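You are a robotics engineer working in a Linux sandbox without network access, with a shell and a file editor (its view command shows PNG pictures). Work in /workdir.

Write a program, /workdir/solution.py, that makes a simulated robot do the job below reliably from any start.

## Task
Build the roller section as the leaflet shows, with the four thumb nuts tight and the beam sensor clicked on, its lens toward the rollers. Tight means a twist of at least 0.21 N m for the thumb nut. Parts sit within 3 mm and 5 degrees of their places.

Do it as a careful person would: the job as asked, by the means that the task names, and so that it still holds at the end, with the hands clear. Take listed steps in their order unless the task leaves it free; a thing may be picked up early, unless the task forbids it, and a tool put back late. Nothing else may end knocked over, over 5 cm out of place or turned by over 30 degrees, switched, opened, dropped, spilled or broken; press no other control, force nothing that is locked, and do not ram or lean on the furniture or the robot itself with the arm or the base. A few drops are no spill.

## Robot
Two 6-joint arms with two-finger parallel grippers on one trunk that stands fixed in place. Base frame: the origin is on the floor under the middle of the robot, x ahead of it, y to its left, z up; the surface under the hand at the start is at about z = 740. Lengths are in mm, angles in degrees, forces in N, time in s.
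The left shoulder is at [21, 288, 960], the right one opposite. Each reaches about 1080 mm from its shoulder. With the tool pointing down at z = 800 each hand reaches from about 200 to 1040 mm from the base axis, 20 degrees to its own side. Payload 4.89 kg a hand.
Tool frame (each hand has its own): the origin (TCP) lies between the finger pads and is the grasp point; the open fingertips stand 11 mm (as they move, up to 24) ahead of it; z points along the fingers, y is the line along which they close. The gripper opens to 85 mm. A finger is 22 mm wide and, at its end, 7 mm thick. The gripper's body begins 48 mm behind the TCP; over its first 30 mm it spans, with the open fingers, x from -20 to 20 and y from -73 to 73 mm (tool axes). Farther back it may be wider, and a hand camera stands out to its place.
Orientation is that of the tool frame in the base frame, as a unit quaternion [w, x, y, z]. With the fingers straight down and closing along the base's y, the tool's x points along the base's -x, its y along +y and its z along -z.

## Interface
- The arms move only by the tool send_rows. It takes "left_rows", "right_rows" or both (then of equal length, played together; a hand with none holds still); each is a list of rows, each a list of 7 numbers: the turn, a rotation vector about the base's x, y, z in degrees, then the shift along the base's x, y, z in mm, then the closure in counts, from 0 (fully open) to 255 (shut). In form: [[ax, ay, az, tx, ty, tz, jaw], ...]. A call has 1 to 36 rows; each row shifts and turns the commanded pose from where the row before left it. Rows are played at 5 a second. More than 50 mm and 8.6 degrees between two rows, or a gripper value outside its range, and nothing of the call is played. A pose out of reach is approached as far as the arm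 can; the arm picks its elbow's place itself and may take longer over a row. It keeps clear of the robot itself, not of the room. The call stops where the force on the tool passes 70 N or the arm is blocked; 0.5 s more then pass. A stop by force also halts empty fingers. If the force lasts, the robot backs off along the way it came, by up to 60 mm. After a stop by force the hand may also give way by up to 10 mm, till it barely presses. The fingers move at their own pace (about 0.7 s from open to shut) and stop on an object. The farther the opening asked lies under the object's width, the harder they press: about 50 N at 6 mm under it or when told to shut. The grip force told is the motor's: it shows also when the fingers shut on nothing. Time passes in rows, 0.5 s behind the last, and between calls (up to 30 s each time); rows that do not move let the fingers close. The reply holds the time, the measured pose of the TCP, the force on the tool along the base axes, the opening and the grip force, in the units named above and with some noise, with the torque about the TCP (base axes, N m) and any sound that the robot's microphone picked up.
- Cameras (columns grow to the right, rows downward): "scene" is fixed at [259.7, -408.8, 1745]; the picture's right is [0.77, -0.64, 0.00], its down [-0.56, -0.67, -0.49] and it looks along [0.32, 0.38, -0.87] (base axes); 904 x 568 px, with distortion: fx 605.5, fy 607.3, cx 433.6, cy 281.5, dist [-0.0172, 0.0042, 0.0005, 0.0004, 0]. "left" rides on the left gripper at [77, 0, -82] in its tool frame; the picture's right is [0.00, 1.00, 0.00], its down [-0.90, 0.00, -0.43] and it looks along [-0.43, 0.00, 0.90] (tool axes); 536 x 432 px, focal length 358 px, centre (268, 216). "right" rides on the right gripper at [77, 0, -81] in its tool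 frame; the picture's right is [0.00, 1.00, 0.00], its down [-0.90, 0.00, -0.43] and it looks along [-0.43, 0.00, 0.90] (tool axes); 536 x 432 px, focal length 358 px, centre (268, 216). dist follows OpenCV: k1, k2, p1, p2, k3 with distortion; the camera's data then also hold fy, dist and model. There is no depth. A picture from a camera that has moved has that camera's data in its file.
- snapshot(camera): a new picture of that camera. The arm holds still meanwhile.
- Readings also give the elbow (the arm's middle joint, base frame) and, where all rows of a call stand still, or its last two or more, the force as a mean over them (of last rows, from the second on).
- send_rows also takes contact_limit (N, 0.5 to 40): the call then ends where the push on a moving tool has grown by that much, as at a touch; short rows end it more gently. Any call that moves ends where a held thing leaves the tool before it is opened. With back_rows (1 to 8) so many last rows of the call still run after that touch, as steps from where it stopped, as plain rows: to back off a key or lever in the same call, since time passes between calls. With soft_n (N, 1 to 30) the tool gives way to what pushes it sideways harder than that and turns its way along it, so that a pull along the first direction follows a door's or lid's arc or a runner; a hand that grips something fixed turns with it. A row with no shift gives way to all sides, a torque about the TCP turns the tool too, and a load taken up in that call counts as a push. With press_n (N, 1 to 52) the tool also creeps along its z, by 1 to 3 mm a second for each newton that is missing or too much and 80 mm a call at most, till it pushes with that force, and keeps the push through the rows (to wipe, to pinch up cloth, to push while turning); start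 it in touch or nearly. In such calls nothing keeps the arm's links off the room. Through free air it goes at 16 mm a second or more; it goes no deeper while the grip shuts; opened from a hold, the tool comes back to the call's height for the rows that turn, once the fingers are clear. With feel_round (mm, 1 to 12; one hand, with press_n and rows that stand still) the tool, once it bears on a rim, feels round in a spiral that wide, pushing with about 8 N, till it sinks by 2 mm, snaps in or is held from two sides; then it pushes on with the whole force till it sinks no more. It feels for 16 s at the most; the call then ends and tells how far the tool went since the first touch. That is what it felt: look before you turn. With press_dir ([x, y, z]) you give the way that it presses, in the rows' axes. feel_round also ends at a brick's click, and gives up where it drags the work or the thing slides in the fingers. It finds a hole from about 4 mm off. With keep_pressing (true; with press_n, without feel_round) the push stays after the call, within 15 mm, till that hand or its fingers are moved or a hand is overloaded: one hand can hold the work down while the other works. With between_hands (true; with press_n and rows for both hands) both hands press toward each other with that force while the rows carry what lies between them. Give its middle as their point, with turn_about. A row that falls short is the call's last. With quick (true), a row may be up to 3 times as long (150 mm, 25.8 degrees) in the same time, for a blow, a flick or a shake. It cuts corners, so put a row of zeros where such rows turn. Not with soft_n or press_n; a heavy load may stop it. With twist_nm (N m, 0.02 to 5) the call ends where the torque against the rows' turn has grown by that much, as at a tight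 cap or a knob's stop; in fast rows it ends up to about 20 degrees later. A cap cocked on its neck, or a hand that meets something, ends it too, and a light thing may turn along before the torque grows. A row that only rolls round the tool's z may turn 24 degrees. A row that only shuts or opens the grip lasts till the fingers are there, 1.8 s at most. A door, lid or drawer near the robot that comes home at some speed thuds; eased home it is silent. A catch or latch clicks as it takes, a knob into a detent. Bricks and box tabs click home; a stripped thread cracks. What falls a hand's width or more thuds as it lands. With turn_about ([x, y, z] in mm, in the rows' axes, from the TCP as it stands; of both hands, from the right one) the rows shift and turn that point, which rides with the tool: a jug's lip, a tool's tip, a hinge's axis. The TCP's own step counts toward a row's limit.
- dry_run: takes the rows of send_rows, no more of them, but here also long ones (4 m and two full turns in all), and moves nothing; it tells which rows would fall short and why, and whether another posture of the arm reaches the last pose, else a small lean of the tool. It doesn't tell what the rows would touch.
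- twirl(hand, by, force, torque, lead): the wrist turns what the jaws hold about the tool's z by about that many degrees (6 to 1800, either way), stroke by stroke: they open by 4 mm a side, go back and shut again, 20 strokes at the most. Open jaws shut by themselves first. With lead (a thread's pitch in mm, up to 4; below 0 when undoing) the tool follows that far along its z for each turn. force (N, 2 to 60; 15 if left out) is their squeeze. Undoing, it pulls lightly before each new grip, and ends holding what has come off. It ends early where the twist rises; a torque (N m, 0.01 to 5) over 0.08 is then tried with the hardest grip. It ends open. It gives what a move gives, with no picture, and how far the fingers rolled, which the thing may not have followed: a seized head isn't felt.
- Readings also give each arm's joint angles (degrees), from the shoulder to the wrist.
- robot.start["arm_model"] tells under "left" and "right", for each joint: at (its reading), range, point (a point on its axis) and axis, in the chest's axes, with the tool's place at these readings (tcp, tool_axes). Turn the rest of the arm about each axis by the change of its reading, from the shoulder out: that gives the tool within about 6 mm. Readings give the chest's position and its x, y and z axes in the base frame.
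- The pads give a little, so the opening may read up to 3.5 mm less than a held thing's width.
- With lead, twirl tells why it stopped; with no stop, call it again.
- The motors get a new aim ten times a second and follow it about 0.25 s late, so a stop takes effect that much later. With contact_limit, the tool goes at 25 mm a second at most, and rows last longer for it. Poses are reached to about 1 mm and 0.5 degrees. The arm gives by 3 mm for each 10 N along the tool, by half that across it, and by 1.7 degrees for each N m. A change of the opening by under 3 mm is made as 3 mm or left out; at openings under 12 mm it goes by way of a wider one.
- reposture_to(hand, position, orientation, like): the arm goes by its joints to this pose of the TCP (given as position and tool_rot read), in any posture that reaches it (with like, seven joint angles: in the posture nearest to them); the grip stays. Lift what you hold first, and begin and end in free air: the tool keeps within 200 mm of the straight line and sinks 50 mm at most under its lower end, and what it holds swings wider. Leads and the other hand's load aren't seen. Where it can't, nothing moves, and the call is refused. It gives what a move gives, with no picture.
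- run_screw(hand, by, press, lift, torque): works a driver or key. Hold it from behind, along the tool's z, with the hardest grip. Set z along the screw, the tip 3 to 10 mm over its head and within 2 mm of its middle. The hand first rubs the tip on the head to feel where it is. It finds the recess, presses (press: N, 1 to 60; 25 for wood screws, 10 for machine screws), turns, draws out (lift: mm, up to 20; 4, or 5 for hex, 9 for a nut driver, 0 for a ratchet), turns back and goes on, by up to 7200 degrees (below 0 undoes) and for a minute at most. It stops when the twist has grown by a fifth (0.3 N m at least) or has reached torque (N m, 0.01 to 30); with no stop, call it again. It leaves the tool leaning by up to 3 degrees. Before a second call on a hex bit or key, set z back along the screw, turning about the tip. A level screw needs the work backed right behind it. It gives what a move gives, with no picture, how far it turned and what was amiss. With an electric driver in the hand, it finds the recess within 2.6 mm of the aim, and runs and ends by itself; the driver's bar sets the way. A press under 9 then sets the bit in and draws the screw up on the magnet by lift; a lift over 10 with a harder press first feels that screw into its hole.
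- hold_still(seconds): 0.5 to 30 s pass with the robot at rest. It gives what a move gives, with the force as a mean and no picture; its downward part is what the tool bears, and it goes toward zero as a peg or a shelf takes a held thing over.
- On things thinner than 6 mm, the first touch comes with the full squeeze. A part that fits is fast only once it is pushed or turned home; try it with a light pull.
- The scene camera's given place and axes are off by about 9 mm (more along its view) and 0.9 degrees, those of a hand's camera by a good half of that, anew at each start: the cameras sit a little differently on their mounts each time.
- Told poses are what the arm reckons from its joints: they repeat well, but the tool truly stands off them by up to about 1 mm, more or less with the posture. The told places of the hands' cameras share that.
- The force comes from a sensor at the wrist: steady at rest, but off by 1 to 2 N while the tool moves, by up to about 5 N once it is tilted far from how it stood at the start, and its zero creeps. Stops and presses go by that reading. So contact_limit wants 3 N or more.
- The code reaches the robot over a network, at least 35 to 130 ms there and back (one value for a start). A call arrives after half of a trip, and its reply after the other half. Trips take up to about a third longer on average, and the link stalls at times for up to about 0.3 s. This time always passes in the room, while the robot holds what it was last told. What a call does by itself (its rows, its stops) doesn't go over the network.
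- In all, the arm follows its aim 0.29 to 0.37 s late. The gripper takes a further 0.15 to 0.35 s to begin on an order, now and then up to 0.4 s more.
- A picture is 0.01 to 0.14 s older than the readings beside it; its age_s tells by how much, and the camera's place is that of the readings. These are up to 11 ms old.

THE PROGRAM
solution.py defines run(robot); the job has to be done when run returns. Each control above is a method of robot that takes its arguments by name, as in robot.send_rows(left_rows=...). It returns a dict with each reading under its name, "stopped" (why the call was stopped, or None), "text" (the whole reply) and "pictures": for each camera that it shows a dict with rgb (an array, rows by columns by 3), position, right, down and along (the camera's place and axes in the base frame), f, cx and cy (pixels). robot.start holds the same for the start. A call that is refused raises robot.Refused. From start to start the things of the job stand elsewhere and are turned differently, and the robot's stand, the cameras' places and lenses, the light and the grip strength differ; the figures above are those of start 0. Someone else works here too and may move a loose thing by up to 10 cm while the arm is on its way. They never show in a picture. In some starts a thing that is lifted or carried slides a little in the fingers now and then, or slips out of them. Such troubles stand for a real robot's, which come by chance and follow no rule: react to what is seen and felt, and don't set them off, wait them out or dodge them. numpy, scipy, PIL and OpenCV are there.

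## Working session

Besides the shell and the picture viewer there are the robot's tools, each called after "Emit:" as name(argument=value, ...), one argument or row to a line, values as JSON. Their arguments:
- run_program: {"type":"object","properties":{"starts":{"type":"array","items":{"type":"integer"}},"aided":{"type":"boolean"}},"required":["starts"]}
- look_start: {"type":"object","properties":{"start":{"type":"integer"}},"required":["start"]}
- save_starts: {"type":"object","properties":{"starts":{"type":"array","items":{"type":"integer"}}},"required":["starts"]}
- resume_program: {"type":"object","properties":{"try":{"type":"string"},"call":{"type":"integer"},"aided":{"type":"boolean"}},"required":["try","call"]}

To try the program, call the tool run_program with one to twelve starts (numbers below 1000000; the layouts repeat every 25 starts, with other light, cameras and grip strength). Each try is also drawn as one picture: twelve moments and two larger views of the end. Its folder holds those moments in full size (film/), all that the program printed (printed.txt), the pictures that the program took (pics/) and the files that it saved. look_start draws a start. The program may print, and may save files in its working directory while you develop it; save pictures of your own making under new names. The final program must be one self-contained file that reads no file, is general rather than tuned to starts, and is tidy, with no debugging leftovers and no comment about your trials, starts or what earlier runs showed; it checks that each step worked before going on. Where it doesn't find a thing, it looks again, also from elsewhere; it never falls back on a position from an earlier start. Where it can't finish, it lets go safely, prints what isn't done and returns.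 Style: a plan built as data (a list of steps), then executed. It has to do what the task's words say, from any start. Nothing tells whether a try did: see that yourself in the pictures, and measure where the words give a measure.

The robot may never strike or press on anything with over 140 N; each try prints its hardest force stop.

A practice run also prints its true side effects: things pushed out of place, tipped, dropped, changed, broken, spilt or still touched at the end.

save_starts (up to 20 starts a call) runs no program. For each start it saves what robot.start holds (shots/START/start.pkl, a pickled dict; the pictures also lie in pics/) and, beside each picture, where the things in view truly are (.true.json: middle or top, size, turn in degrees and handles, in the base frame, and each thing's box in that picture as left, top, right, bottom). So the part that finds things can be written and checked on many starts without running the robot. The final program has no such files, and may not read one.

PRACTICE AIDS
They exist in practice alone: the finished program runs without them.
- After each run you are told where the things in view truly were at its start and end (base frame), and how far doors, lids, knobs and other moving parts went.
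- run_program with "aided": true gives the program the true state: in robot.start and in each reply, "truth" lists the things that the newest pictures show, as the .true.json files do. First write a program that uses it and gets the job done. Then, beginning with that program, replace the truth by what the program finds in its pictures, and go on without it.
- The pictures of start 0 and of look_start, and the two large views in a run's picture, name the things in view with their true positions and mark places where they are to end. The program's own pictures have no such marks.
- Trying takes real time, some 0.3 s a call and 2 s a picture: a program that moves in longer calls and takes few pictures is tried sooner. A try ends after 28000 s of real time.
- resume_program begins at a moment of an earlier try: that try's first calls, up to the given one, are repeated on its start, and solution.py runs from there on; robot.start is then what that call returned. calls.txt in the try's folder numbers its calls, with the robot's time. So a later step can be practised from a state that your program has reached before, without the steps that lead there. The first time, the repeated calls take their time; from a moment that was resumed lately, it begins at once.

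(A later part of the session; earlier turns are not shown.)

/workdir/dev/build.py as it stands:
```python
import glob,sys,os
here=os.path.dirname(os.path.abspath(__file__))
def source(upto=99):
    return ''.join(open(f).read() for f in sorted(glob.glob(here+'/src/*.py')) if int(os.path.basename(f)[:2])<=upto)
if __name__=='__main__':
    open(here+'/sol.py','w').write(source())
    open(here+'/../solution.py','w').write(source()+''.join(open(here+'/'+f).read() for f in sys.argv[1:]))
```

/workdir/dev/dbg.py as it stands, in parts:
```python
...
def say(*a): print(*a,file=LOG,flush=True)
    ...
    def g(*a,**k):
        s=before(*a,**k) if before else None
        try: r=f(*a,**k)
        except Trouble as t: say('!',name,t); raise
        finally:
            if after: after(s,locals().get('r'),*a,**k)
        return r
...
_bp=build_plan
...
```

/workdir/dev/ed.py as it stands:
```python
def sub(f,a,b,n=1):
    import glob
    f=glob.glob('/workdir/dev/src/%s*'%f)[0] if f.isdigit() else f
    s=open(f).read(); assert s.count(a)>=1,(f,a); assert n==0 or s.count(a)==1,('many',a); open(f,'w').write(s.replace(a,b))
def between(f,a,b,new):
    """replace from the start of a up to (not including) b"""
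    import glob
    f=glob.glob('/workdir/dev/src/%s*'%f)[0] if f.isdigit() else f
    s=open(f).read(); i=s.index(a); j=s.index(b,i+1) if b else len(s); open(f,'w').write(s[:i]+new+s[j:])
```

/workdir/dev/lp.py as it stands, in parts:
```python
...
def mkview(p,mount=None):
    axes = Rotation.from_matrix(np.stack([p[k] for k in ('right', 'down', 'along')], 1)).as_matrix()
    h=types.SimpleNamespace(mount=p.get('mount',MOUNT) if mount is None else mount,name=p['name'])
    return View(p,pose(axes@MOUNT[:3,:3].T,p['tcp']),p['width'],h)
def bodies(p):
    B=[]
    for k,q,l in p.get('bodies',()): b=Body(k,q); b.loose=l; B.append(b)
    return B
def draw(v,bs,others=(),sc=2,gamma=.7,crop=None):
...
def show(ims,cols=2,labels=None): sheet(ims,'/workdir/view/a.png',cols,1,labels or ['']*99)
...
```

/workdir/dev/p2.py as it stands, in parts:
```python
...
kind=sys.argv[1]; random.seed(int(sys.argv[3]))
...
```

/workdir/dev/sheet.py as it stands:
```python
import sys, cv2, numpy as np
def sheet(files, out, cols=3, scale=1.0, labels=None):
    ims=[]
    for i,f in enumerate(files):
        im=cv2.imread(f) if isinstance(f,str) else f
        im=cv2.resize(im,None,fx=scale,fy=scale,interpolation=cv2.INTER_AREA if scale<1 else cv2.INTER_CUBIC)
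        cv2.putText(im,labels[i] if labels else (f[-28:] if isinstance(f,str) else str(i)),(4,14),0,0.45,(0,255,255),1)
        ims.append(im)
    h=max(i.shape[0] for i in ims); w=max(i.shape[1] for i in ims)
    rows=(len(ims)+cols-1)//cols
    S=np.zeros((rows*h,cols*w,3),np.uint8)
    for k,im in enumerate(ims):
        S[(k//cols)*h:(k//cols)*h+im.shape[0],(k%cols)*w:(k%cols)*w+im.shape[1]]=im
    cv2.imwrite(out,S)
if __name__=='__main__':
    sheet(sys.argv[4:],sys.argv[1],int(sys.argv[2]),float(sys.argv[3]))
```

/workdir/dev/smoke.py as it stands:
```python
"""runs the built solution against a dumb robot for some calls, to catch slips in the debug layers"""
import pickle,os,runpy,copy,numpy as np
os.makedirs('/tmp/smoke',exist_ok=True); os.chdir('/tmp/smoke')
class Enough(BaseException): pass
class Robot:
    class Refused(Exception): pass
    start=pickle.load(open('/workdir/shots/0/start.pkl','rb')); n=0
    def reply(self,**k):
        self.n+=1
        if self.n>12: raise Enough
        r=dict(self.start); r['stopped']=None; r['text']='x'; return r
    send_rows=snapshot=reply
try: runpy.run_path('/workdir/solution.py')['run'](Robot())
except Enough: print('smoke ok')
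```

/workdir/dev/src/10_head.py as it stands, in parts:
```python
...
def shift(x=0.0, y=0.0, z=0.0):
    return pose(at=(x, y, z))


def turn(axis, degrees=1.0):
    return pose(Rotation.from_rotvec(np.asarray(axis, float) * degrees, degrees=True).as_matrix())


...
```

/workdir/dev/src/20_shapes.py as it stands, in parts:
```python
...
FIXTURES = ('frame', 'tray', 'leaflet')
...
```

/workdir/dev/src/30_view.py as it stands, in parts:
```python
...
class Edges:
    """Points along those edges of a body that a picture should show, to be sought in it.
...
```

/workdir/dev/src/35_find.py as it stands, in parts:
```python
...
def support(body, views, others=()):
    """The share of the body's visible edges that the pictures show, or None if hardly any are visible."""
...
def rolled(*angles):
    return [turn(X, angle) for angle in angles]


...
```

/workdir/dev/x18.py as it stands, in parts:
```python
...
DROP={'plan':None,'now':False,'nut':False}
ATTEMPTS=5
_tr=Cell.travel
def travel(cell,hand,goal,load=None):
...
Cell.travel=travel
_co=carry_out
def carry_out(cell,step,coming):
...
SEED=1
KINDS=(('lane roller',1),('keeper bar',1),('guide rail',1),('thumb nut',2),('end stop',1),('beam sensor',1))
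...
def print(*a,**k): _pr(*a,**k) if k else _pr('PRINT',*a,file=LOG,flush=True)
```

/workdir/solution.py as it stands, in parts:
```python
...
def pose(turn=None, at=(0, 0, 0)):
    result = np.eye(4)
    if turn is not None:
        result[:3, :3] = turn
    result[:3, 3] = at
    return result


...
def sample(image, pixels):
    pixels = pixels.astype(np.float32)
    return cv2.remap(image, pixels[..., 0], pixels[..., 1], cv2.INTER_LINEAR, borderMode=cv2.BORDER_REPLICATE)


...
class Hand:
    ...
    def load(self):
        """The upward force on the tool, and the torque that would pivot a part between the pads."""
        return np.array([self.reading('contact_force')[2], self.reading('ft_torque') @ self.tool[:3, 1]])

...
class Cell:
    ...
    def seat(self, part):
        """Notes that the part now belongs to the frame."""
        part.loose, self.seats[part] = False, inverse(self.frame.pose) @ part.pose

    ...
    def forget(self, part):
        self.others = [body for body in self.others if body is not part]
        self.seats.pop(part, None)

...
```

```bash
cd /workdir/dev; cat > fx9.py <<'EOF'
from ed import *
between('50',"    long = [(rest, 180) for rest in rolled(*",'\n\ndef sinks_into','''    if kind == 'beam sensor':
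        rests = [(turn(Y, angle), range(0, 360, 45)) for angle in (0, 90, -90)]
        rests += [(rest, range(0, 360, 90)) for rest in rolled(90, -90, 180)]
    elif kind == 'thumb nut':
        rests = [(shift(), [0]), (turn(Y, 90), range(0, 360, 45)), (turn(X, 180), [0])]
    else:
        rests = [(rest, range(0, 180, 45)) for rest in rolled(*(0,) if kind.endswith('roller') else (0, 90, 180))]
    return [turn(Z, yaw) @ rest for rest, yaws in rests for yaw in yaws]
''')
EOF
python3 fx9.py; export OMP_NUM_THREADS=1 OPENBLAS_NUM_THREADS=1; python3 p2.py 'beam sensor' 9 5 > /tmp/p2a.txt 2>&1 & python3 p2.py 'beam sensor' 9 3 ; wait; cat /tmp/p2a.txt
```

```text
7 beam  [-158.  124.   10.] [1. 0. 0.] drag32 stage35/6 stage15/1 seat1/0 59s
2 beam  [-26. 145.  11.] [1. 0. 0.] stage31/2 stage15/1 seat1/0 29s
4 beam  [-177.  149.   11.] [1. 0. 0.] stage17/1 seat2/0 9s
2 beam  [-169.  143.   20.] [ 0.  0. -1.] stage38/6 stage17/1 seat2/0 27s
3 beam  [-123.  186.   11.] [-1.  0.  0.] stage30/1 stage15/1 seat1/0 25s
13 beam  [-204.  125.   11.] [-1.  0.  0.] stage29/0 stage16/1 seat2/0 27s
13 beam  [-163.  159.   11.] [-1.  0.  0.] stage29/0 stage15/1 seat1/0 27s
18 beam  [-171.  129.   13.] [0. 1. 0.] stage41/10 stage17/1 seat2/0 26s
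2 beam  [-195.   33.   11.] [-1.  0.  0.] NONE 31s
19 beam  [-158.  144.   12.] [0. 1. 0.] stage33/2 stage16/1 seat1/0 29s
7 beam  [-221.   93.   38.] [-1.  0.  0.] stage21/6 seat1/0 7s
7 beam  [-214.   92.   47.] [ 0.  0. -1.] stage33/1 stage17/1 seat2/0 28s
6 beam  [-123.  207.   19.] [ 0.  0. -1.] stage32/3 stage15/1 seat1/0 28s
2 beam  [-48. 162.  20.] [ 0.  0. -1.] stage40/6 stage15/1 seat1/0 28s
10 beam  [-219.  121.   12.] [0. 1. 0.] stage21/4 seat1/0 8s
10 beam  [-115.  147.   10.] [1. 0. 0.] stage17/1 seat1/0 8s
5 beam  [-113.   88.  108.] [1. 0. 0.] stage18/2 seat2/0 8s
13 beam  [-146.  137.   11.] [-1.  0.  0.] stage29/0 stage16/1 seat2/0 28s
```

```bash
cd /workdir/dev; python3 - <<'EOF'
s=open('x18.py').read()
i=s.index('_co=carry_out'); j=s.index('SEED=1')
s=s[:i]+'''_os=open_steps
def open_steps(cell,plan,done):
    if DROP['plan'] is None:
        random.seed(int(cell.link.readings['right_position'][0]*10)+SEED)
        fits=[s for s in _bp() if s.action is fit_part]; DROP['plan']=[]
        for kind,count in KINDS:
            DROP['plan']+=random.sample([s.title for s in fits if s.kind==kind],count)
    steps=_os(cell,plan,done); title=steps[0].title if steps else None; t=cell.link.readings['time_s']
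    if title!=DROP.get('title'):
        if DROP.get('t0'): say('RESULT',DROP['title'],'%.0fs'%(t-DROP['t0']))
        DROP['title']=title; DROP['t0']=None; DROP['now']=False
        if title in DROP['plan']: DROP['plan'].remove(title); DROP['now']=steps[0].kind; DROP['t0']=t
    return steps
_ti=tighten
def tighten(cell,step,rest):
    if DROP['nut']: _ti(cell,step,rest)
    DROP['nut']=False
'''+s[j:].replace('SEED=1','SEED=2')
s=s.replace('ATTEMPTS=5\n','')
open('x18.py','w').write(s)
EOF
python3 build.py dbg.py x18.py; python3 smoke.py; python3 lint.py | grep -v unused; cat /tmp/smoke/log.txt | cut -c1-150 | tail -5; cat > t_exec.py <<'EOF'
"""the executor and the debug layers with stubbed actions"""
import runpy,os,types
os.chdir('/tmp/smoke'); g={}; exec(open('/workdir/solution.py').read(),g)
import pickle
class Rb: start=pickle.load(open('/workdir/shots/0/start.pkl','rb'))
cell=g['Cell'](Rb()); cell.frame=g['Body']('frame',g['flat'](800,0,740,-90)); n=[0]
cell.survey=lambda: print('survey'); g['get_clear']=lambda h:0
def fp(cell,step,rest):
    n[0]+=1
    if n[0]==3: raise g['Trouble']('x')
    if n[0]==6: cell.forget(list(cell.seats)[0])
    b=g['Body'](step.kind,cell.frame.pose@step.seat); cell.others.append(b); cell.seat(b); print(step.title,end='; ')
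g['_fp' if '_fp' in g else 'fit_part']=fp; g['run_down']=lambda *a:print('run',end='; '); g['fetch_early']=lambda *a:0
print(g['execute'](cell,g['build_plan']()))
EOF
python3 t_exec.py
```

```text
smoke ok
attr? part sum 523
long lines 0 of 2300
  #9 snap 3 left
  #10 l 5 [  0.    0.    0.  -73.2  -9.5  44.6]  -> [543.2, 139.5, 1055.4] t 0.0 F [0.0, 0.0, 0.0] T [0.0, 0.0, 0.0] w 85.3 x
  #11 snap 4 left
  #12 l 11 [  0.    0.    0.  -93.2 340.5  44.6]  -> [543.2, 139.5, 1055.4] t 0.0 F [0.0, 0.0, 0.0] T [0.0, 0.0, 0.0] w 85.3 x
END real 0 cpu 1 Thu Dec 31 15:05:03 2026 MB 89
survey
lane roller in slot 1; lane roller in slot 2; survey
lane roller in slot 3; lane roller in slot 4; lane roller in slot 5; lane roller in slot 1; lane roller in slot 7; lane roller in slot 8; brake roller in slot 6; survey
far keeper bar; near keeper bar; far guide rail; near guide rail; far left thumb nut; far right thumb nut; near left thumb nut; near right thumb nut; end stop; beam sensor; survey
[]
```

Emit:
run_program(
  starts=[3,7,10,11,12,13,17,19],
  aided=true,
)

```text
start 3: the program ran to its end; ended at 2306 s after 1012 calls; force stops 0; side effects: none; picture: runs/033_start3/film.png
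truly, at the start (base frame, mm): roller frame middle [763.0, 58.0, 787.0], turned -88.0 degrees; lane roller middle [740.0, 368.0, 764.0], turned -83.0 degrees; lane roller middle [795.0, 375.0, 764.0], turned -83.0 degrees; lane roller middle [960.0, 385.0, 752.0], turned 67.0 degrees; lane roller middle [755.0, 539.0, 752.0], turned -20.0 degrees; lane roller middle [753.0, -321.0, 757.0], turned -11.0 degrees; brake roller middle [977.0, -145.0, 752.0], turned 80.0 degrees; lane roller middle [895.0, -278.0, 764.0], turned -88.0 degrees; lane roller middle [547.0, -141.0, 752.0], turned -90.0 degrees; keeper bar middle [616.0, 298.0, 744.0], turned -93.0 degrees; guide rail middle [570.0, 255.0, 754.0], turned -90.0 degrees; keeper bar middle [631.0, -105.0, 744.0], turned -90.0 degrees; guide rail middle [527.0, -15.0, 754.0], turned -91.0 degrees; end stop middle [931.0, 117.0, 768.0], turned -173.0 degrees; thumb nut middle [525.0, 403.0, 748.0], turned 117.0 degrees; thumb nut middle [604.0, 563.0, 748.0], turned -165.0 degrees
truly, at the end (base frame, mm): roller frame middle [762.0, 58.0, 787.0], turned -88.0 degrees; lane roller middle [757.0, 205.0, 776.0], turned 2.0 degrees; lane roller middle [759.0, 163.0, 776.0], turned 2.0 degrees; lane roller middle [762.0, 79.0, 776.0], turned 2.0 degrees; lane roller middle [761.0, 122.0, 776.0], turned 2.0 degrees; lane roller middle [763.0, 37.0, 776.0], turned 2.0 degrees; brake roller middle [765.0, -5.0, 776.0], turned 2.0 degrees; lane roller middle [767.0, -47.0, 776.0], turned 2.0 degrees; lane roller middle [768.0, -89.0, 776.0], turned -178.0 degrees; keeper bar middle [678.0, 54.0, 790.0], turned 92.0 degrees; guide rail middle [847.0, 61.0, 808.0], turned -88.0 degrees; keeper bar middle [847.0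, 62.0, 790.0], turned -88.0 degrees; guide rail middle [678.0, 55.0, 808.0], turned -88.0 degrees; end stop middle [767.0, -116.0, 784.0], turned -88.0 degrees; thumb nut middle [842.0, 187.0, 830.0], turned 43.0 degrees; thumb nut middle [673.0, 181.0, 836.0], turned 160.0 degrees

start 7: the program ran to its end; ended at 3147 s after 1345 calls; force stops 0; side effects: none; picture: runs/033_start7/film.png
truly, at the start (base frame, mm): roller frame middle [864.0, 21.0, 787.0], turned -85.0 degrees; lane roller middle [849.0, 331.0, 764.0], turned -92.0 degrees; lane roller middle [1053.0, 363.0, 752.0], turned -93.0 degrees; lane roller middle [961.0, 328.0, 764.0], turned -92.0 degrees; lane roller middle [793.0, 332.0, 764.0], turned -92.0 degrees; lane roller middle [890.0, -305.0, 764.0], turned -85.0 degrees; brake roller middle [945.0, -300.0, 764.0], turned -85.0 degrees; lane roller middle [1086.0, -325.0, 752.0], turned -37.0 degrees; lane roller middle [682.0, -243.0, 752.0], turned -88.0 degrees; keeper bar middle [714.0, 221.0, 744.0], turned -90.0 degrees; guide rail middle [681.0, 250.0, 754.0], turned -91.0 degrees; keeper bar middle [730.0, -155.0, 744.0], turned -90.0 degrees; guide rail middle [633.0, -174.0, 754.0], turned 88.0 degrees; end stop middle [1049.0, -32.0, 768.0], turned -150.0 degrees; thumb nut middle [918.0, 511.0, 748.0], turned -108.0 degrees; thumb nut middle [739.0, 501.0, 748.0], turned 124.0 degrees
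truly, at the end (base frame, mm): roller frame middle [864.0, 20.0, 787.0], turned -85.0 degrees; lane roller middle [856.0, 125.0, 776.0], turned -175.0 degrees; lane roller middle [877.0, -126.0, 776.0], turned 5.0 degrees; lane roller middle [859.0, 83.0, 776.0], turned 5.0 degrees; lane roller middle [853.0, 167.0, 776.0], turned -175.0 degrees; lane roller middle [866.0, -1.0, 776.0], turned 5.0 degrees; brake roller middle [868.0, -43.0, 776.0], turned -175.0 degrees; lane roller middle [873.0, -84.0, 776.0], turned 5.0 degrees; lane roller middle [862.0, 41.0, 776.0], turned -175.0 degrees; keeper bar middle [780.0, 13.0, 790.0], turned 95.0 degrees; guide rail middle [780.0, 13.0, 808.0], turned -85.0 degrees; keeper bar middle [949.0, 27.0, 790.0], turned -85.0 degrees; guide rail middle [949.0, 27.0, 808.0], turned 95.0 degrees; end stop middle [878.0, -153.0, 784.0], turned -85.0 degrees; thumb nut middle [770.0, 139.0, 836.0], turned -107.0 degrees; thumb nut middle [938.0, 153.0, 830.0], turned -1.0 degrees

start 10: the program ran to its end; ended at 2872 s after 1283 calls; force stops 0; side effects: none; picture: runs/033_start10/film.png
truly, at the start (base frame, mm): roller frame middle [725.0, -25.0, 787.0], turned -90.0 degrees; lane roller middle [693.0, 296.0, 764.0], turned -88.0 degrees; lane roller middle [749.0, 298.0, 764.0], turned -88.0 degrees; lane roller middle [867.0, 328.0, 755.0], turned -177.0 degrees; lane roller middle [637.0, 294.0, 764.0], turned -88.0 degrees; lane roller middle [620.0, -199.0, 752.0], turned -90.0 degrees; brake roller middle [759.0, -333.0, 764.0], turned -91.0 degrees; lane roller middle [889.0, -315.0, 755.0], turned -30.0 degrees; lane roller middle [647.0, -332.0, 764.0], turned -91.0 degrees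; keeper bar middle [576.0, 152.0, 744.0], turned -93.0 degrees; guide rail middle [498.0, 163.0, 754.0], turned -97.0 degrees; keeper bar middle [591.0, -228.0, 744.0], turned -86.0 degrees; guide rail middle [511.0, -183.0, 754.0], turned -78.0 degrees; end stop middle [876.0, -98.0, 768.0], turned 2.0 degrees; thumb nut middle [804.0, 456.0, 748.0], turned 57.0 degrees; thumb nut middle [570.0, 400.0, 748.0], turned -9.0 degrees
truly, at the end (base frame, mm): roller frame middle [725.0, -25.0, 787.0], turned -90.0 degrees; lane roller middle [725.0, 38.0, 776.0], turned 0.0 degrees; lane roller middle [725.0, -130.0, 776.0], turned 0.0 degrees; lane roller middle [725.0, 80.0, 776.0], turned 180.0 degrees; lane roller middle [725.0, 122.0, 776.0], turned 0.0 degrees; lane roller middle [725.0, -172.0, 776.0], turned 0.0 degrees; brake roller middle [725.0, -88.0, 776.0], turned 0.0 degrees; lane roller middle [725.0, -4.0, 776.0], turned 0.0 degrees; lane roller middle [725.0, -46.0, 776.0], turned 0.0 degrees; keeper bar middle [641.0, -25.0, 790.0], turned -90.0 degrees; guide rail middle [641.0, -26.0, 808.0], turned -90.0 degrees; keeper bar middle [809.0, -24.0, 790.0], turned -90.0 degrees; guide rail middle [809.0, -24.0, 808.0], turned -90.0 degrees; end stop middle [603.0, 460.0, 768.0], turned -90.0 degrees; thumb nut middle [640.0, 101.0, 830.0], turned 136.0 degrees; thumb nut middle [809.0, 101.0, 836.0], turned -22.0 degrees

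start 11: the program ran to its end; ended at 1952 s after 891 calls; force stops 0; side effects: none; picture: runs/033_start11/film.png
truly, at the start (base frame, mm): roller frame middle [852.0, -38.0, 787.0], turned -86.0 degrees; lane roller middle [979.0, 310.0, 752.0], turned -81.0 degrees; lane roller middle [856.0, 279.0, 764.0], turned -93.0 degrees; lane roller middle [912.0, 276.0, 764.0], turned -93.0 degrees; lane roller middle [713.0, 296.0, 752.0], turned 88.0 degrees; lane roller middle [989.0, -402.0, 752.0], turned 72.0 degrees; brake roller middle [797.0, -484.0, 752.0], turned 7.0 degrees; lane roller middle [777.0, -397.0, 757.0], turned 6.0 degrees; lane roller middle [667.0, -210.0, 760.0], turned 88.0 degrees; keeper bar middle [665.0, 174.0, 744.0], turned -90.0 degrees; guide rail middle [618.0, 150.0, 754.0], turned -95.0 degrees; keeper bar middle [673.0, -189.0, 744.0], turned -87.0 degrees; guide rail middle [585.0, -231.0, 754.0], turned -91.0 degrees; end stop middle [1027.0, -78.0, 768.0], turned -176.0 degrees; thumb nut middle [630.0, 372.0, 748.0], turned 66.0 degrees; thumb nut middle [662.0, 476.0, 748.0], turned -59.0 degrees
truly, at the end (base frame, mm): roller frame middle [852.0, -38.0, 787.0], turned -86.0 degrees; lane roller middle [859.0, -143.0, 776.0], turned 4.0 degrees; lane roller middle [845.0, 67.0, 776.0], turned -176.0 degrees; lane roller middle [843.0, 109.0, 776.0], turned -176.0 degrees; lane roller middle [862.0, -184.0, 776.0], turned 4.0 degrees; lane roller middle [854.0, -59.0, 776.0], turned 4.0 degrees; brake roller middle [856.0, -101.0, 776.0], turned 3.0 degrees; lane roller middle [851.0, -16.0, 776.0], turned -176.0 degrees; lane roller middle [848.0, 26.0, 776.0], turned 4.0 degrees;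 keeper bar middle [937.0, -33.0, 790.0], turned -86.0 degrees; guide rail middle [768.0, -43.0, 808.0], turned -86.0 degrees; keeper bar middle [768.0, -43.0, 790.0], turned 94.0 degrees; guide rail middle [937.0, -32.0, 808.0], turned -86.0 degrees; end stop middle [862.0, -211.0, 784.0], turned 94.0 degrees; thumb nut middle [928.0, 94.0, 836.0], turned 27.0 degrees; thumb nut middle [759.0, 83.0, 830.0], turned 127.0 degrees

start 12: the program ran to its end; ended at 1689 s after 851 calls; force stops 0; side effects: rs guide0 on the floor; picture: runs/033_start12/film.png
truly, at the start (base frame, mm): roller frame middle [725.0, 25.0, 787.0], turned -90.0 degrees; lane roller middle [593.0, 293.0, 759.0], turned 15.0 degrees; lane roller middle [753.0, 345.0, 764.0], turned -90.0 degrees; lane roller middle [890.0, 401.0, 755.0], turned 4.0 degrees; lane roller middle [895.0, 147.0, 752.0], turned 87.0 degrees; lane roller middle [697.0, -295.0, 764.0], turned -90.0 degrees; brake roller middle [691.0, -432.0, 752.0], turned 14.0 degrees; lane roller middle [867.0, -370.0, 752.0], turned -81.0 degrees; lane roller middle [611.0, -185.0, 752.0], turned -88.0 degrees; keeper bar middle [531.0, 219.0, 744.0], turned -96.0 degrees; guide rail middle [467.0, 176.0, 754.0], turned 93.0 degrees; keeper bar middle [569.0, -132.0, 744.0], turned -88.0 degrees; guide rail middle [521.0, -141.0, 754.0], turned -86.0 degrees; end stop middle [881.0, -54.0, 768.0], turned 3.0 degrees; thumb nut middle [622.0, 542.0, 748.0], turned -106.0 degrees; thumb nut middle [488.0, 410.0, 748.0], turned -172.0 degrees
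truly, at the end (base frame, mm): roller frame middle [725.0, 25.0, 787.0], turned -90.0 degrees; lane roller middle [726.0, 130.0, 776.0], turned 0.0 degrees; lane roller middle [725.0, 172.0, 776.0], turned -180.0 degrees; lane roller middle [725.0, -122.0, 776.0], turned 180.0 degrees; lane roller middle [725.0, 88.0, 776.0], turned -180.0 degrees; lane roller middle [725.0, 46.0, 776.0], turned 0.0 degrees; brake roller middle [725.0, -38.0, 776.0], turned 0.0 degrees; lane roller middle [725.0, 4.0, 776.0], turned 0.0 degrees; lane roller middle [725.0, -80.0, 776.0], turned 180.0 degrees; keeper bar middle [641.0, 25.0, 790.0], turned -90.0 degrees; guide rail middle [266.0, 490.0, 14.0], turned 108.0 degrees; keeper bar middle [809.0, 26.0, 790.0], turned -90.0 degrees; guide rail middle [810.0, 25.0, 808.0], turned -90.0 degrees; end stop middle [881.0, -54.0, 768.0], turned 3.0 degrees; thumb nut middle [622.0, 542.0, 748.0], turned -106.0 degrees; thumb nut middle [488.0, 410.0, 748.0], turned -172.0 degrees

start 13: the program ran to its end; ended at 1816 s after 891 calls; force stops 0; side effects: none; picture: runs/033_start13/film.png
truly, at the start (base frame, mm): roller frame middle [714.0, 12.0, 787.0], turned -95.0 degrees; lane roller middle [702.0, 332.0, 764.0], turned -85.0 degrees; lane roller middle [758.0, 337.0, 764.0], turned -85.0 degrees; lane roller middle [814.0, 342.0, 764.0], turned -85.0 degrees; lane roller middle [646.0, 327.0, 764.0], turned -85.0 degrees; lane roller middle [760.0, -291.0, 764.0], turned -90.0 degrees; brake roller middle [816.0, -291.0, 764.0], turned -90.0 degrees; lane roller middle [954.0, -288.0, 752.0], turned -35.0 degrees; lane roller middle [480.0, -238.0, 752.0], turned 90.0 degrees; keeper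 bar middle [571.0, 203.0, 744.0], turned -89.0 degrees; guide rail middle [512.0, 258.0, 754.0], turned 84.0 degrees; keeper bar middle [578.0, -167.0, 744.0], turned -90.0 degrees; guide rail middle [530.0, -211.0, 754.0], turned -89.0 degrees; end stop middle [890.0, 64.0, 768.0], turned 7.0 degrees; thumb nut middle [480.0, 532.0, 748.0], turned -153.0 degrees; thumb nut middle [586.0, 498.0, 748.0], turned -20.0 degrees
truly, at the end (base frame, mm): roller frame middle [714.0, 12.0, 787.0], turned -95.0 degrees; lane roller middle [723.0, 116.0, 776.0], turned -5.0 degrees; lane roller middle [716.0, 33.0, 776.0], turned -5.0 degrees; lane roller middle [727.0, 158.0, 776.0], turned -5.0 degrees; lane roller middle [720.0, 75.0, 776.0], turned -5.0 degrees; lane roller middle [712.0, -9.0, 776.0], turned -5.0 degrees; brake roller middle [708.0, -51.0, 776.0], turned -5.0 degrees; lane roller middle [702.0, -135.0, 776.0], turned -5.0 degrees; lane roller middle [705.0, -93.0, 776.0], turned -5.0 degrees; keeper bar middle [629.0, 18.0, 790.0], turned -95.0 degrees; guide rail middle [798.0, 4.0, 808.0], turned -95.0 degrees; keeper bar middle [798.0, 4.0, 790.0], turned -95.0 degrees; guide rail middle [630.0, 19.0, 808.0], turned 85.0 degrees; end stop middle [698.0, -162.0, 784.0], turned 85.0 degrees; thumb nut middle [641.0, 144.0, 830.0], turned 134.0 degrees; thumb nut middle [809.0, 130.0, 836.0], turned -27.0 degrees

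start 17: the program ran to its end; ended at 2533 s after 1094 calls; force stops 0; side effects: none; picture: runs/033_start17/film.png
truly, at the start (base frame, mm): roller frame middle [774.0, 41.0, 787.0], turned -90.0 degrees; lane roller middle [632.0, 268.0, 760.0], turned 103.0 degrees; lane roller middle [821.0, 382.0, 764.0], turned -89.0 degrees; lane roller middle [911.0, 406.0, 755.0], turned -114.0 degrees; lane roller middle [709.0, 379.0, 764.0], turned -89.0 degrees; lane roller middle [580.0, -224.0, 752.0], turned 98.0 degrees; brake roller middle [899.0, -288.0, 764.0], turned -92.0 degrees; lane roller middle [1046.0, -285.0, 752.0], turned 40.0 degrees; lane roller middle [521.0, -446.0, 752.0], turned -89.0 degrees; keeper bar middle [631.0, 227.0, 744.0], turned -92.0 degrees; guide rail middle [541.0, 192.0, 754.0], turned -85.0 degrees; keeper bar middle [633.0, -142.0, 744.0], turned -87.0 degrees; guide rail middle [550.0, -144.0, 754.0], turned -88.0 degrees; end stop middle [976.0, -77.0, 768.0], turned 5.0 degrees; thumb nut middle [540.0, 443.0, 748.0], turned 5.0 degrees; thumb nut middle [592.0, 430.0, 748.0], turned -158.0 degrees
truly, at the end (base frame, mm): roller frame middle [774.0, 41.0, 787.0], turned -89.0 degrees; lane roller middle [773.0, 188.0, 776.0], turned -179.0 degrees; lane roller middle [773.0, 146.0, 776.0], turned -180.0 degrees; lane roller middle [775.0, 62.0, 776.0], turned -180.0 degrees; lane roller middle [774.0, 104.0, 776.0], turned -179.0 degrees; lane roller middle [775.0, -107.0, 776.0], turned 1.0 degrees; brake roller middle [776.0, -22.0, 776.0], turned -180.0 degrees; lane roller middle [775.0, -64.0, 776.0], turned 1.0 degrees; lane roller middle [774.0, 20.0, 776.0], turned 0.0 degrees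; keeper bar middle [859.0, 41.0, 790.0], turned 90.0 degrees; guide rail middle [859.0, 41.0, 808.0], turned -90.0 degrees; keeper bar middle [689.0, 40.0, 790.0], turned -89.0 degrees; guide rail middle [689.0, 40.0, 808.0], turned 90.0 degrees; end stop middle [775.0, -133.0, 784.0], turned -90.0 degrees; thumb nut middle [688.0, 166.0, 830.0], turned -42.0 degrees; thumb nut middle [857.0, 167.0, 836.0], turned -157.0 degrees

start 19: the program ran to its end; ended at 3176 s after 1327 calls; force stops 0; side effects: none; picture: runs/033_start19/film.png
truly, at the start (base frame, mm): roller frame middle [822.0, 132.0, 787.0], turned -90.0 degrees; lane roller middle [955.0, 502.0, 752.0], turned 85.0 degrees; lane roller middle [665.0, 592.0, 752.0], turned -92.0 degrees; lane roller middle [909.0, 445.0, 764.0], turned -90.0 degrees; lane roller middle [708.0, 310.0, 752.0], turned 87.0 degrees; lane roller middle [803.0, -213.0, 764.0], turned -108.0 degrees; brake roller middle [857.0, -230.0, 764.0], turned -108.0 degrees; lane roller middle [952.0, -252.0, 755.0], turned -138.0 degrees; lane roller middle [750.0, -195.0, 764.0], turned -108.0 degrees; keeper bar middle [665.0, 290.0, 744.0], turned -91.0 degrees; guide rail middle [593.0, 292.0, 754.0], turned -87.0 degrees; keeper bar middle [680.0, -55.0, 744.0], turned -90.0 degrees; guide rail middle [646.0, -78.0, 754.0], turned 91.0 degrees; end stop middle [986.0, 81.0, 768.0], turned 16.0 degrees; thumb nut middle [617.0, 515.0, 748.0], turned 176.0 degrees; thumb nut middle [788.0, 578.0, 748.0], turned 71.0 degrees
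truly, at the end (base frame, mm): roller frame middle [822.0, 132.0, 787.0], turned -90.0 degrees; lane roller middle [823.0, 196.0, 776.0], turned 180.0 degrees; lane roller middle [822.0, 237.0, 776.0], turned 180.0 degrees; lane roller middle [822.0, 279.0, 776.0], turned 180.0 degrees; lane roller middle [822.0, -15.0, 776.0], turned -180.0 degrees; lane roller middle [822.0, 112.0, 776.0], turned 180.0 degrees; brake roller middle [822.0, 69.0, 776.0], turned 180.0 degrees; lane roller middle [822.0, 28.0, 776.0], turned -180.0 degrees; lane roller middle [822.0, 154.0, 776.0], turned 180.0 degrees; keeper bar middle [906.0, 133.0, 790.0], turned 90.0 degrees; guide rail middle [906.0, 132.0, 808.0], turned -90.0 degrees; keeper bar middle [738.0, 132.0, 790.0], turned -90.0 degrees; guide rail middle [738.0, 133.0, 808.0], turned 90.0 degrees; end stop middle [895.0, 10.0, 865.0], turned 58.0 degrees; thumb nut middle [737.0, 258.0, 836.0], turned 157.0 degrees; thumb nut middle [906.0, 258.0, 836.0], turned 67.0 degrees
```

```bash
cd /workdir/dev; for s in 3 7 10 11 12 13 17 19; do echo "== $s"; ./lg 033_start$s | grep "DROPPED\|RESULT\|PRINT\|^END\|WAY OUT\|DRAG\|RELAY\|Traceback" | grep -v "forced drop" | cut -c1-150; done
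```

```text
== 3
PRINT lane roller in slot 1: the lane roller is not between the fingers
DROPPED lane roller row 8 of 19 at [ 808. -135.  895.]
RESULT lane roller in slot 7 127s
PRINT far keeper bar: the keeper bar is not between the fingers
DROPPED keeper bar row 5 of 14 at [ 712. -106.  908.]
RESULT far keeper bar 208s
DROPPED guide rail row 9 of 11 at [648. 107. 882.]
DRAG #438 guide rail [641.  57. 748.] by [-34.  30.   0.] left tool [647.  57. 780.] [ 0.  0. -1.] cost22
RELAY #459 guide rail [610.  86. 748.] up [ 0.    1.   -0.01] left 53/0 -> 53/0 cost32 pk0.8
RESULT near guide rail 279s
DROPPED thumb nut row 10 of 17 at [842. 307. 878.]
RESULT far left thumb nut 123s
DROPPED thumb nut row 4 of 17 at [ 662. -282.  877.]
RESULT far right thumb nut 156s
PRINT near left thumb nut: the left hand was stopped on its way: stopped in row 6 (left hand): the held thing left the tool; the commanded pose is now
DROPPED end stop row 8 of 19 at [822.  -9. 924.]
RELAY #835 end stop [939.  48. 748.] up [-0.01  1.    0.  ] left 36/-90 -> 48/0 cost35 pk1.7
PRINT end stop: the end stop is not between the fingers
RELAY #872 end stop [937.  47. 748.] up [-0.01  1.    0.  ] left 36/-90 -> 48/0 cost35 pk1.7
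RESULT end stop 298s
DROPPED beam sensor row 14 of 20 at [616. 281. 836.]
RESULT beam sensor 185s
PRINT The roller section is built.
END real 3783 cpu 502 Thu Dec 31 15:05:59 2026 MB 288
== 7
PRINT lane roller in slot 1: the left hand was stopped on its way: stopped in row 5 (left hand): the held thing left the tool; the commanded pose is n
DROPPED lane roller row 5 of 21 at [ 876. -206.  895.]
RESULT lane roller in slot 5 133s
DRAG #209 lane roller [1055.  363.  751.] by [-20.   1.   0.] left tool [1055.  363.  790.] [ 0.42 -0.02 -0.91] cost29
PRINT end stop within reach: the end stop is not where it was
DROPPED keeper bar row 12 of 14 at [924.  -7. 871.]
DRAG #352 keeper bar [923.  25. 788.] by [-11. 130.   0.] left tool [923.  25. 822.] [ 0.03 -0.42 -0.91] cost33
RESULT far keeper bar 236s
PRINT near keeper bar: the fingers do not get round the keeper bar
DROPPED guide rail row 8 of 21 at [830. 377. 917.]
PRINT far guide rail: the left hand was stopped on its way: stopped in row 6 (left hand): the held thing left the tool; the commanded pose is now the 
PRINT far guide rail: the frame is not where it was
PRINT far guide rail: the frame is not where it was
PRINT far guide rail: the frame is not where it was
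RESULT far guide rail 581s
RELAY #738 guide rail [824. 515. 748.] up [0.   1.   0.01] left 53/0 -> 53/0 cost33 pk0.1
DROPPED thumb nut row 8 of 16 at [920. 310. 880.]
RESULT far left thumb nut 123s
DROPPED thumb nut row 10 of 15 at [ 775. -186.  876.]
RESULT near right thumb nut 226s
DROPPED end stop row 14 of 20 at [ 867. -155.  927.]
RELAY #1194 end stop [ 856. -304.  754.] up [-0.   -1.    0.01] right 35/0 -> 24/0 cost32 pk1.0
RESULT end stop 184s
DROPPED beam sensor row 9 of 15 at [711. 234. 845.]
RESULT beam sensor 238s
PRINT The roller section is built.
END real 5367 cpu 632 Thu Dec 31 15:06:06 2026 MB 301
== 10
DROPPED lane roller row 12 of 20 at [696. -87. 889.]
 WAY OUT [8.3  7.22 0.  ]
RESULT lane roller in slot 5 183s
PRINT lane roller in slot 8: no grasp brings a lane roller to its place
DRAG #233 lane roller [ 619. -200.  747.] by [   1. -130.    0.] right tool [ 620. -235.  786.] [ 0.  0. -1.] cost42
DROPPED keeper bar row 9 of 15 at [ 758. -124.  909.]
RESULT far keeper bar 174s
DROPPED guide rail row 7 of 13 at [594.  59. 919.]
RESULT near guide rail 130s
DROPPED thumb nut row 11 of 15 at [ 821. -184.  877.]
RESULT far right thumb nut 124s
DROPPED thumb nut row 3 of 16 at [759. 400. 877.]
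PRINT near left thumb nut: the fingers do not get round the thumb nut
RESULT near left thumb nut 277s
PRINT near right thumb nut: the thumb nut does not go into its place
PRINT near right thumb nut: the thumb nut is not where it was
DROPPED end stop row 5 of 21 at [ 838. -129.  924.]
RELAY #1007 end stop [925. -89. 748.] up [0.01 1.   0.  ] right 36/-90 -> 36/0 cost34 pk1.9
PRINT end stop: the frame is not where it was
PRINT end stop: the left hand was stopped on its way: stopped in row 26 (left hand): the held thing left the tool; the commanded pose is now the measu
PRINT end stop: the frame is not where it was
PRINT end stop: the frame is not where it was
PRINT end stop: the frame is not where it was
PRINT end stop: the frame is not where it was
PRINT Not done: end stop, beam sensor
END real 4429 cpu 570 Thu Dec 31 15:06:55 2026 MB 295
== 11
DROPPED lane roller row 12 of 19 at [ 808. -150.  896.]
RESULT lane roller in slot 8 158s
PRINT far keeper bar: the fingers do not get round the keeper bar
DROPPED keeper bar row 9 of 31 at [735.  90. 910.]
RESULT far keeper bar 207s
DROPPED guide rail row 5 of 16 at [717. 138. 915.]
RESULT far guide rail 130s
RELAY #435 guide rail [634. 144. 748.] up [ 0.    1.   -0.01] left 53/0 -> 53/0 cost32 pk0.4
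DROPPED thumb nut row 11 of 15 at [750. 118. 877.]
RESULT near left thumb nut 156s
DROPPED thumb nut row 12 of 14 at [ 776. -168.  885.]
RESULT near right thumb nut 119s
DROPPED end stop row 10 of 16 at [ 851. -212.  909.]
RESULT end stop 111s
DROPPED beam sensor row 10 of 17 at [649. 259. 838.]
RESULT beam sensor 191s
PRINT The roller section is built.
END real 3228 cpu 350 Thu Dec 31 15:06:07 2026 MB 287
== 12
DROPPED lane roller row 10 of 17 at [721.  78. 892.]
RESULT lane roller in slot 4 123s
DROPPED keeper bar row 5 of 13 at [576. 194. 909.]
RESULT near keeper bar 127s
DROPPED guide rail row 11 of 17 at [464. 228. 889.]
RESULT far guide rail 215s
PRINT near guide rail: no loose guide rail is to be seen
PRINT near guide rail: no loose guide rail is to be seen
PRINT near guide rail: no loose guide rail is to be seen
PRINT near guide rail: no loose guide rail is to be seen
PRINT near guide rail: no loose guide rail is to be seen
PRINT near guide rail: no loose guide rail is to be seen
PRINT near guide rail: no loose guide rail is to be seen
PRINT Not done: near guide rail, far left thumb nut, far left thumb nut tight, far right thumb nut, far right thumb nut tight, near left thumb nut, ne
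END real 2460 cpu 293 Thu Dec 31 15:06:54 2026 MB 284
== 13
DROPPED lane roller row 12 of 20 at [704. -50. 896.]
RESULT lane roller in slot 5 142s
DROPPED keeper bar row 9 of 14 at [764. -64. 906.]
RESULT far keeper bar 170s
DROPPED guide rail row 7 of 31 at [ 544. -205.  918.]
RESULT near guide rail 124s
DROPPED thumb nut row 11 of 14 at [ 788. -120.  885.]
RESULT far right thumb nut 152s
DROPPED thumb nut row 3 of 15 at [509. 461. 877.]
RESULT near left thumb nut 112s
PRINT near right thumb nut: the thumb nut is not where it was
DROPPED end stop row 5 of 19 at [834.  11. 926.]
RESULT end stop 118s
DROPPED beam sensor row 14 of 24 at [620. 240. 839.]
RESULT beam sensor 178s
PRINT The roller section is built.
END real 3025 cpu 270 Thu Dec 31 15:06:08 2026 MB 286
== 17
DROPPED lane roller row 9 of 18 at [ 830. -137.  897.]
RESULT lane roller in slot 7 163s
PRINT lane roller in slot 8: the lane roller is not where it was
DROPPED keeper bar row 7 of 15 at [756. 183. 908.]
RESULT far keeper bar 138s
PRINT near guide rail: the fingers do not get round the guide rail
DROPPED guide rail row 17 of 21 at [662. -14. 901.]
RELAY #505 guide rail [611.  -0. 754.] up [ 0.  0. -1.] right 53/180 -> 53/0 cost34 pk0.4
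RELAY #527 guide rail [970. 485. 748.] up [-0. -1.  0.] left 53/0 -> 53/0 cost33 pk0.2
PRINT near guide rail: the left hand was stopped on its way: stopped in row 4 (left hand): the held thing left the tool; the commanded pose is now the
RELAY #564 guide rail [968. 485. 748.] up [0. 1. 0.] left 53/0 -> 53/0 cost33 pk0.2
RESULT near guide rail 421s
DROPPED thumb nut row 4 of 16 at [ 818. -386.  878.]
RESULT far right thumb nut 120s
DROPPED thumb nut row 11 of 13 at [688. 165. 885.]
RESULT near left thumb nut 134s
DROPPED end stop row 7 of 23 at [ 903. -101.  926.]
DRAG #895 end stop [913. -82. 749.] by [ 44. -10.   0.] right tool [ 897. -153.  782.] [ 0.  0. -1.] cost27
RELAY #911 end stop [956. -91. 749.] up [-0.01 -1.   -0.01] right 65/90 -> 12/0 cost32 pk0.6
RESULT end stop 244s
DROPPED beam sensor row 4 of 18 at [885. 275. 859.]
RESULT beam sensor 315s
PRINT The roller section is built.
END real 4043 cpu 638 Thu Dec 31 15:06:45 2026 MB 289
== 19
DROPPED lane roller row 4 of 19 at [699. 499. 892.]
RESULT lane roller in slot 1 143s
DROPPED keeper bar row 11 of 13 at [710. 218. 872.]
DRAG #296 keeper bar [711. 145. 745.] by [-45.   0.   0.] left tool [711. 145. 773.] [ 0.  0. -1.] cost19
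RESULT near keeper bar 248s
DROPPED guide rail row 4 of 20 at [ 716. -335.  916.]
RESULT near guide rail 120s
DROPPED thumb nut row 3 of 17 at [647. -86. 882.]
RESULT far right thumb nut 119s
DROPPED thumb nut row 5 of 13 at [ 661. -168.  878.]
RESULT near right thumb nut 166s
DROPPED end stop row 10 of 18 at [840. -17. 929.]
RESULT end stop 276s
PRINT far right thumb nut: no loose thumb nut is to be seen
PRINT far right thumb nut: no loose thumb nut is to be seen
PRINT far right thumb nut: no loose thumb nut is to be seen
PRINT far right thumb nut: no loose thumb nut is to be seen
PRINT far right thumb nut: no loose thumb nut is to be seen
PRINT far right thumb nut: no loose thumb nut is to be seen
PRINT Not done: far right thumb nut, far right thumb nut tight, end stop, beam sensor
END real 5068 cpu 904 Thu Dec 31 15:06:53 2026 MB 284
```

```bash
cd /workdir/dev; ./lg 033_start10 "RELAY #1007" | head -40; echo; grep -B8 "sight_frame the frame" ../runs/033_start7/log.txt | grep "snap\|MOVE\|inhand" | cut -c1-170;  grep -B4 "sight_frame the frame" ../runs/033_start10/log.txt | grep "snap"
```

```text
RELAY #1007 end stop [925. -89. 748.] up [0.01 1.   0.  ] right 36/-90 -> 36/0 cost34 pk1.9
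 sight end s [-0.11  0.04 -0.32 -0.   -0.08 -0.01] 0.66
 settle 0.26 in 0
 lower -0.1 [-0.2  -0.05]
 inhand [ 0.76 -0.26  0.85 -0.04 -0.42  0.99] 1.56 True
 SET DOWN
 inhand [ 3.48  0.08 -3.86  0.11 -0.35 -0.23] 1.65 True
 settle 0.78 in 0
 lower -2.9 [ 0.6  -0.22]
MOVE #1030 t2352 end stop [605. 460. 768.] -> [ 726. -199.  783.] seat left 24/0 roll-0 cost5 pk0.1 o34 pl2.1 o29
 sight end s [-0.82 -0.14 -0.04  0.    0.    0.42] 0.71
 settle 0.18 in 0
 lower -0.5 [-0.4   0.15]
 inhand [-0.75  0.2  -1.35  0.08  0.88 -0.09] 1.36 True
! sight_frame the frame is not where it was
 frame [0. 0. 0. 0. 0. 0.]
 SET DOWN
 inhand [-0.76  0.24 -1.29 -0.19  0.79  0.11] 1.64 True
 settle 0.75 in 0
 lower -1.1 [ 1.5  -0.02]
! carry the frame is not where it was
PRINT end stop: the frame is not where it was
 anywhere end stop 10 | [603. 461. 769.] [-0.  0.  1.] 0.59 | [ 727. -172.  839.] [-0. -0. -1.] 0.20 6s
 anywhere end stop 14 | [604. 460. 768.] [-0.  0.  1.] 0.59 6s
 orient 14 [0. 0. 0.] 0.07
FOUND #1078 short [] frame [725.82 -24.71 739.93] -90.08 low []
STEP #1078 end stop
MOVE #1078 t2440 end stop [604. 460. 768.] -> [ 725. -199.  783.] seat left 24/0 roll0 cost5 pk0.1 o34 pl2.1 o29
 sight end s [ 0.57  0.21 -0.05  0.    0.01 -0.09] 0.71
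 settle 0.75 in 0
 lower 0.3 [1.2  0.03]
 inhand [ 0.21  0.17 -2.36  0.31  0.29 -0.15] 1.18 True
! sight_frame the frame is not where it was
 frame [0. 0. 0. 0. 0. 0.]
 SET DOWN
! set_down the left hand was stopped on its way: stopped in row 26 (left hand): the held thing left the tool; the commanded pose is now the measured one
! carry the left hand was stopped on its way: stopped in row 26 (left hand): the held thing left the tool; the commanded pose is now the measured one
PRINT end stop: the left hand was stopped on its way: stopped in row 26 (left hand): the held thing left the tool; the commanded pose is now the measured one
 anywhere end stop 10 | [605. 461. 770.] [-0.  0.  1.] 0.59 6s
 anywhere end stop 14 | [607. 460. 768.] [-0.  0.  1.] 0.60 6s

  #580 snap 181 left
 inhand [ 0.63 -0.02 -0.44  0.01  0.01  0.02] 1.81 True
  #628 snap 198 left
 inhand [ 1.2   0.08  0.25 -0.07  0.01  0.05] 1.83 True
  #676 snap 215 left
 inhand [-0.55  0.09  0.6  -0.09  0.01  0.05] 1.83 True
  #1039 snap 275 left
  #1087 snap 292 left
  #1129 snap 308 left
  #1177 snap 325 left
  #1225 snap 342 left
  #1273 snap 359 left
```

```bash
cd /workdir/dev; ./lg 033_start19 "DROPPED end stop" | head -24; echo; ./lg 033_start12 | grep -B9 -A12 "DROPPED guide"; echo; ./lg 033_start10 | grep -B3 -A32 "STEP.*slot 8" | head -60
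```

```text
DROPPED end stop row 10 of 18 at [840. -17. 929.]
! carry forced drop
PRINT end stop: forced drop
 anywhere end stop 10 | [912.   4. 875.] [ 0.4 -0.1  0.9] 0.31 9s
 anywhere end stop 12 9s
 lies thumb 12 False 0.24
 lies thumb 4 False 0.24
 anywhere end stop 12 9s
 anywhere thumb nut 12 | [936. 236. 753.] [0.  0.6 0.8] 0.44 | [733. 528. 772.] [ 0. -0. -1.] 0.25 12s
 anywhere thumb nut 16 | [787. 531. 764.] [0.  0.6 0.8] 0.25 | [733. 528. 772.] [ 0. -0. -1.] 0.25 15s
 anywhere thumb nut 20 | [1102.  -15.  753.] [0.1 0.6 0.8] 0.25 | [1057.  327.  768.] [ 0.1  0.6 -0.8] 0.20 16s
 anywhere thumb nut 24 | [1102.  -15.  753.] [0.1 0.6 0.8] 0.25 | [1057.  327.  768.] [ 0.1  0.6 -0.8] 0.20 16s
 anywhere end stop 42 11s
 anywhere thumb nut 42 18s
 orient 42 [0. 0. 0.] 2.78
FOUND #894 short ['end stop', 'thumb nut'] frame [822.17 132.95 740.13] -90.09 low []
RESULT end stop 276s
STEP #894 far right thumb nut
PRINT far right thumb nut: no loose thumb nut is to be seen
 anywhere end stop 10 | [910.   6. 871.] [ 0.3 -0.1  0.9] 0.32 8s
 anywhere end stop 12 | [946. -18. 860.] [ 0.1 -0.   1. ] 0.20 7s
 anywhere thumb nut 12 | [936. 235. 753.] [-0.   0.6  0.8] 0.41 | [729. 528. 776.] [ 0. -0. -1.] 0.25 11s
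 anywhere thumb nut 16 | [729. 528. 776.] [ 0. -0. -1.] 0.25 | [734. 529. 748.] [-0. -0.  1.] 0.24 13s
 anywhere thumb nut 20 15s

 wiggle 1.2 6 [-1.4   0.05]
 lower -0.1 [ 6.9  -0.11]
 lies keepe 1 True 0.79
RESULT near keeper bar 127s
STEP #305 far guide rail
MOVE #305 t632 guide rail [466. 176. 755.] -> [809.  24. 808.] seat left 53/0 roll-0 cost4 pk0.3 o32 pl0.4 o27
 sight guide [-0.28 -0.36 -0.02 -0.    0.   -0.01] 0.83
 settle 0.13 in 0
 lower -0.1 [ 0.6  -0.01]
DROPPED guide rail row 11 of 17 at [464. 228. 889.]
! carry forced drop
PRINT far guide rail: forced drop
 anywhere guide rail 10 | [ 517. -146.  768.] [ 0. -0.  1.] 0.54 6s
 anywhere guide rail 14 6s
 anywhere guide rail 32 | [634.  25. 803.] [0. 1. 0.] 0.22 8s
 anywhere guide rail 36 9s
 orient 36 [0. 0. 0.] 1.85
FOUND #391 short ['guide rail'] frame [724.39  24.26 739.85] -90.07 low []
STEP #391 far guide rail
MOVE #391 t789 guide rail [ 521. -142.  754.] -> [809.  24. 808.] seat right 53/0 roll-0 cost4 pk0.3 o32 pl0.6 o27
 sight guide [ 0.15 -0.43 -0.01  0.   -0.   -0.07] 0.84
 settle 0.60 in 0

 lower 0.1 [-0.5  -0.06]
 lower 0.5 [2.1  0.07]
 lies lane  1 True 0.61
STEP #193 lane roller in slot 8
PRINT lane roller in slot 8: no grasp brings a lane roller to its place
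 lies lane  10 False 0.39
 lies lane  4 True 0.44
 lies lane  10 False 0.39
 lies lane  4 True 0.47
 orient 10 [0. 0. 0.] 0.08
FOUND #233 short [] frame [725.36 -24.84 740.05] -90.0 low [('lane ', 0.41)]
STEP #233 lane roller in slot 8
DRAG #233 lane roller [ 619. -200.  747.] by [   1. -130.    0.] right tool [ 620. -235.  786.] [ 0.  0. -1.] cost42
 lower 2.7 [0.6  0.03]
 anywhere lane roller 4 | [ 621. -303.  752.] [ 0. -0.  1.] 0.62 9s
 anywhere lane roller 8 | [ 621. -303.  752.] [0. 0. 1.] 0.64 10s
MOVE #255 t627 lane roller [ 621. -303.  752.] -> [ 725. -172.  776.] seat right 20/0 roll0 cost14 pk8.4 o41 pl1.0 o29
 sight lane  [-0.13  0.09  0.05  0.    0.11 -0.22] 0.51
 settle 0.25 in 0
 lower 0.5 [ 0.5  -0.01]
 inhand [-0.02  0.32  0.23  0.   -0.2  -0.17] 1.42 True
 frame [ 0.18 -0.02 -0.09  0.    0.01 -0.02]
 settle 0.37 in 0
 lower 0.4 [-0.2  -0.05]
 lower 0.3 [2.6  0.18]
 lies lane  1 True 0.53
STEP #270 brake roller in slot 6
MOVE #270 t676 brake roller [ 760. -335.  762.] -> [725. -88. 776.] seat right 20/0 roll0 cost4 pk0.4 o41 pl1.9 o29
 sight brake [ 0.18  0.47  1.72  0.   -0.22 -0.1 ] 0.56
 settle 0.48 in 0
 lower -0.6 [ 0.4  -0.03]
 inhand [ 0.41  0.31  0.53  0.   -0.08 -0.22] 1.51 True
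 frame [ 0.18  0.02 -0.01 -0.   -0.   -0.1 ]
 settle 0.49 in 0
 lower 0.2 [0.6 0. ]
 lower 0.7 [5.9  0.46]
 lies brake 1 True 0.71
 lies lane  10 False 0.38
 lies lane  4 True 0.47
 orient 10 [0. 0. 0.] 0.08
FOUND #316 short [] frame [725.66 -24.98 739.78] -90.05 low []
STEP #316 far keeper bar
MOVE #316 t771 keeper bar [ 592. -228.  744.] -> [810. -25. 790.] seat right 67/12 roll-0 cost6 pk0.5 o32 pl1.6 o27
 sight keepe [-0.36  0.32 -0.05 -0.    0.   -0.08] 0.80
```

```bash
cd /workdir/dev; cat > g1.py <<'EOF'
from lp import *
ims=[];lab=[]
for run,i in (('033_start7',181),('033_start10',275),('033_start10',292)):
    P=load(run); p=P[i]; v=mkview(p); B=bodies(p); fr=B[0]
    seats=[b for b in B[1:] if not b.loose and b.kind not in FIXTURES]
    e=Edges(v,fr,seats); print(run,i,len(e.pixels),support(fr,[v],seats))
    ims.append(draw(v,[fr],seats,sc=1.2)); lab.append('%s %d'%(run,i))
P=load('033_start19')
i=[k for k,p in enumerate(P) if 'bodies' in p and not any(b[0]=='end stop' for b in p['bodies']) and k>100][0]; print(i)
for k in (i+8,i+10,i+11): ims.append(draw(mkview(P[k]),[],sc=1.2)); lab.append(str(k))
show(ims,3,lab)
EOF
python3 g1.py
```

```text
033_start7 181 94 0.17885009944438934
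033_start10 275 298 0.10504689812660217
033_start10 292 263 0.1235450729727745
173
```

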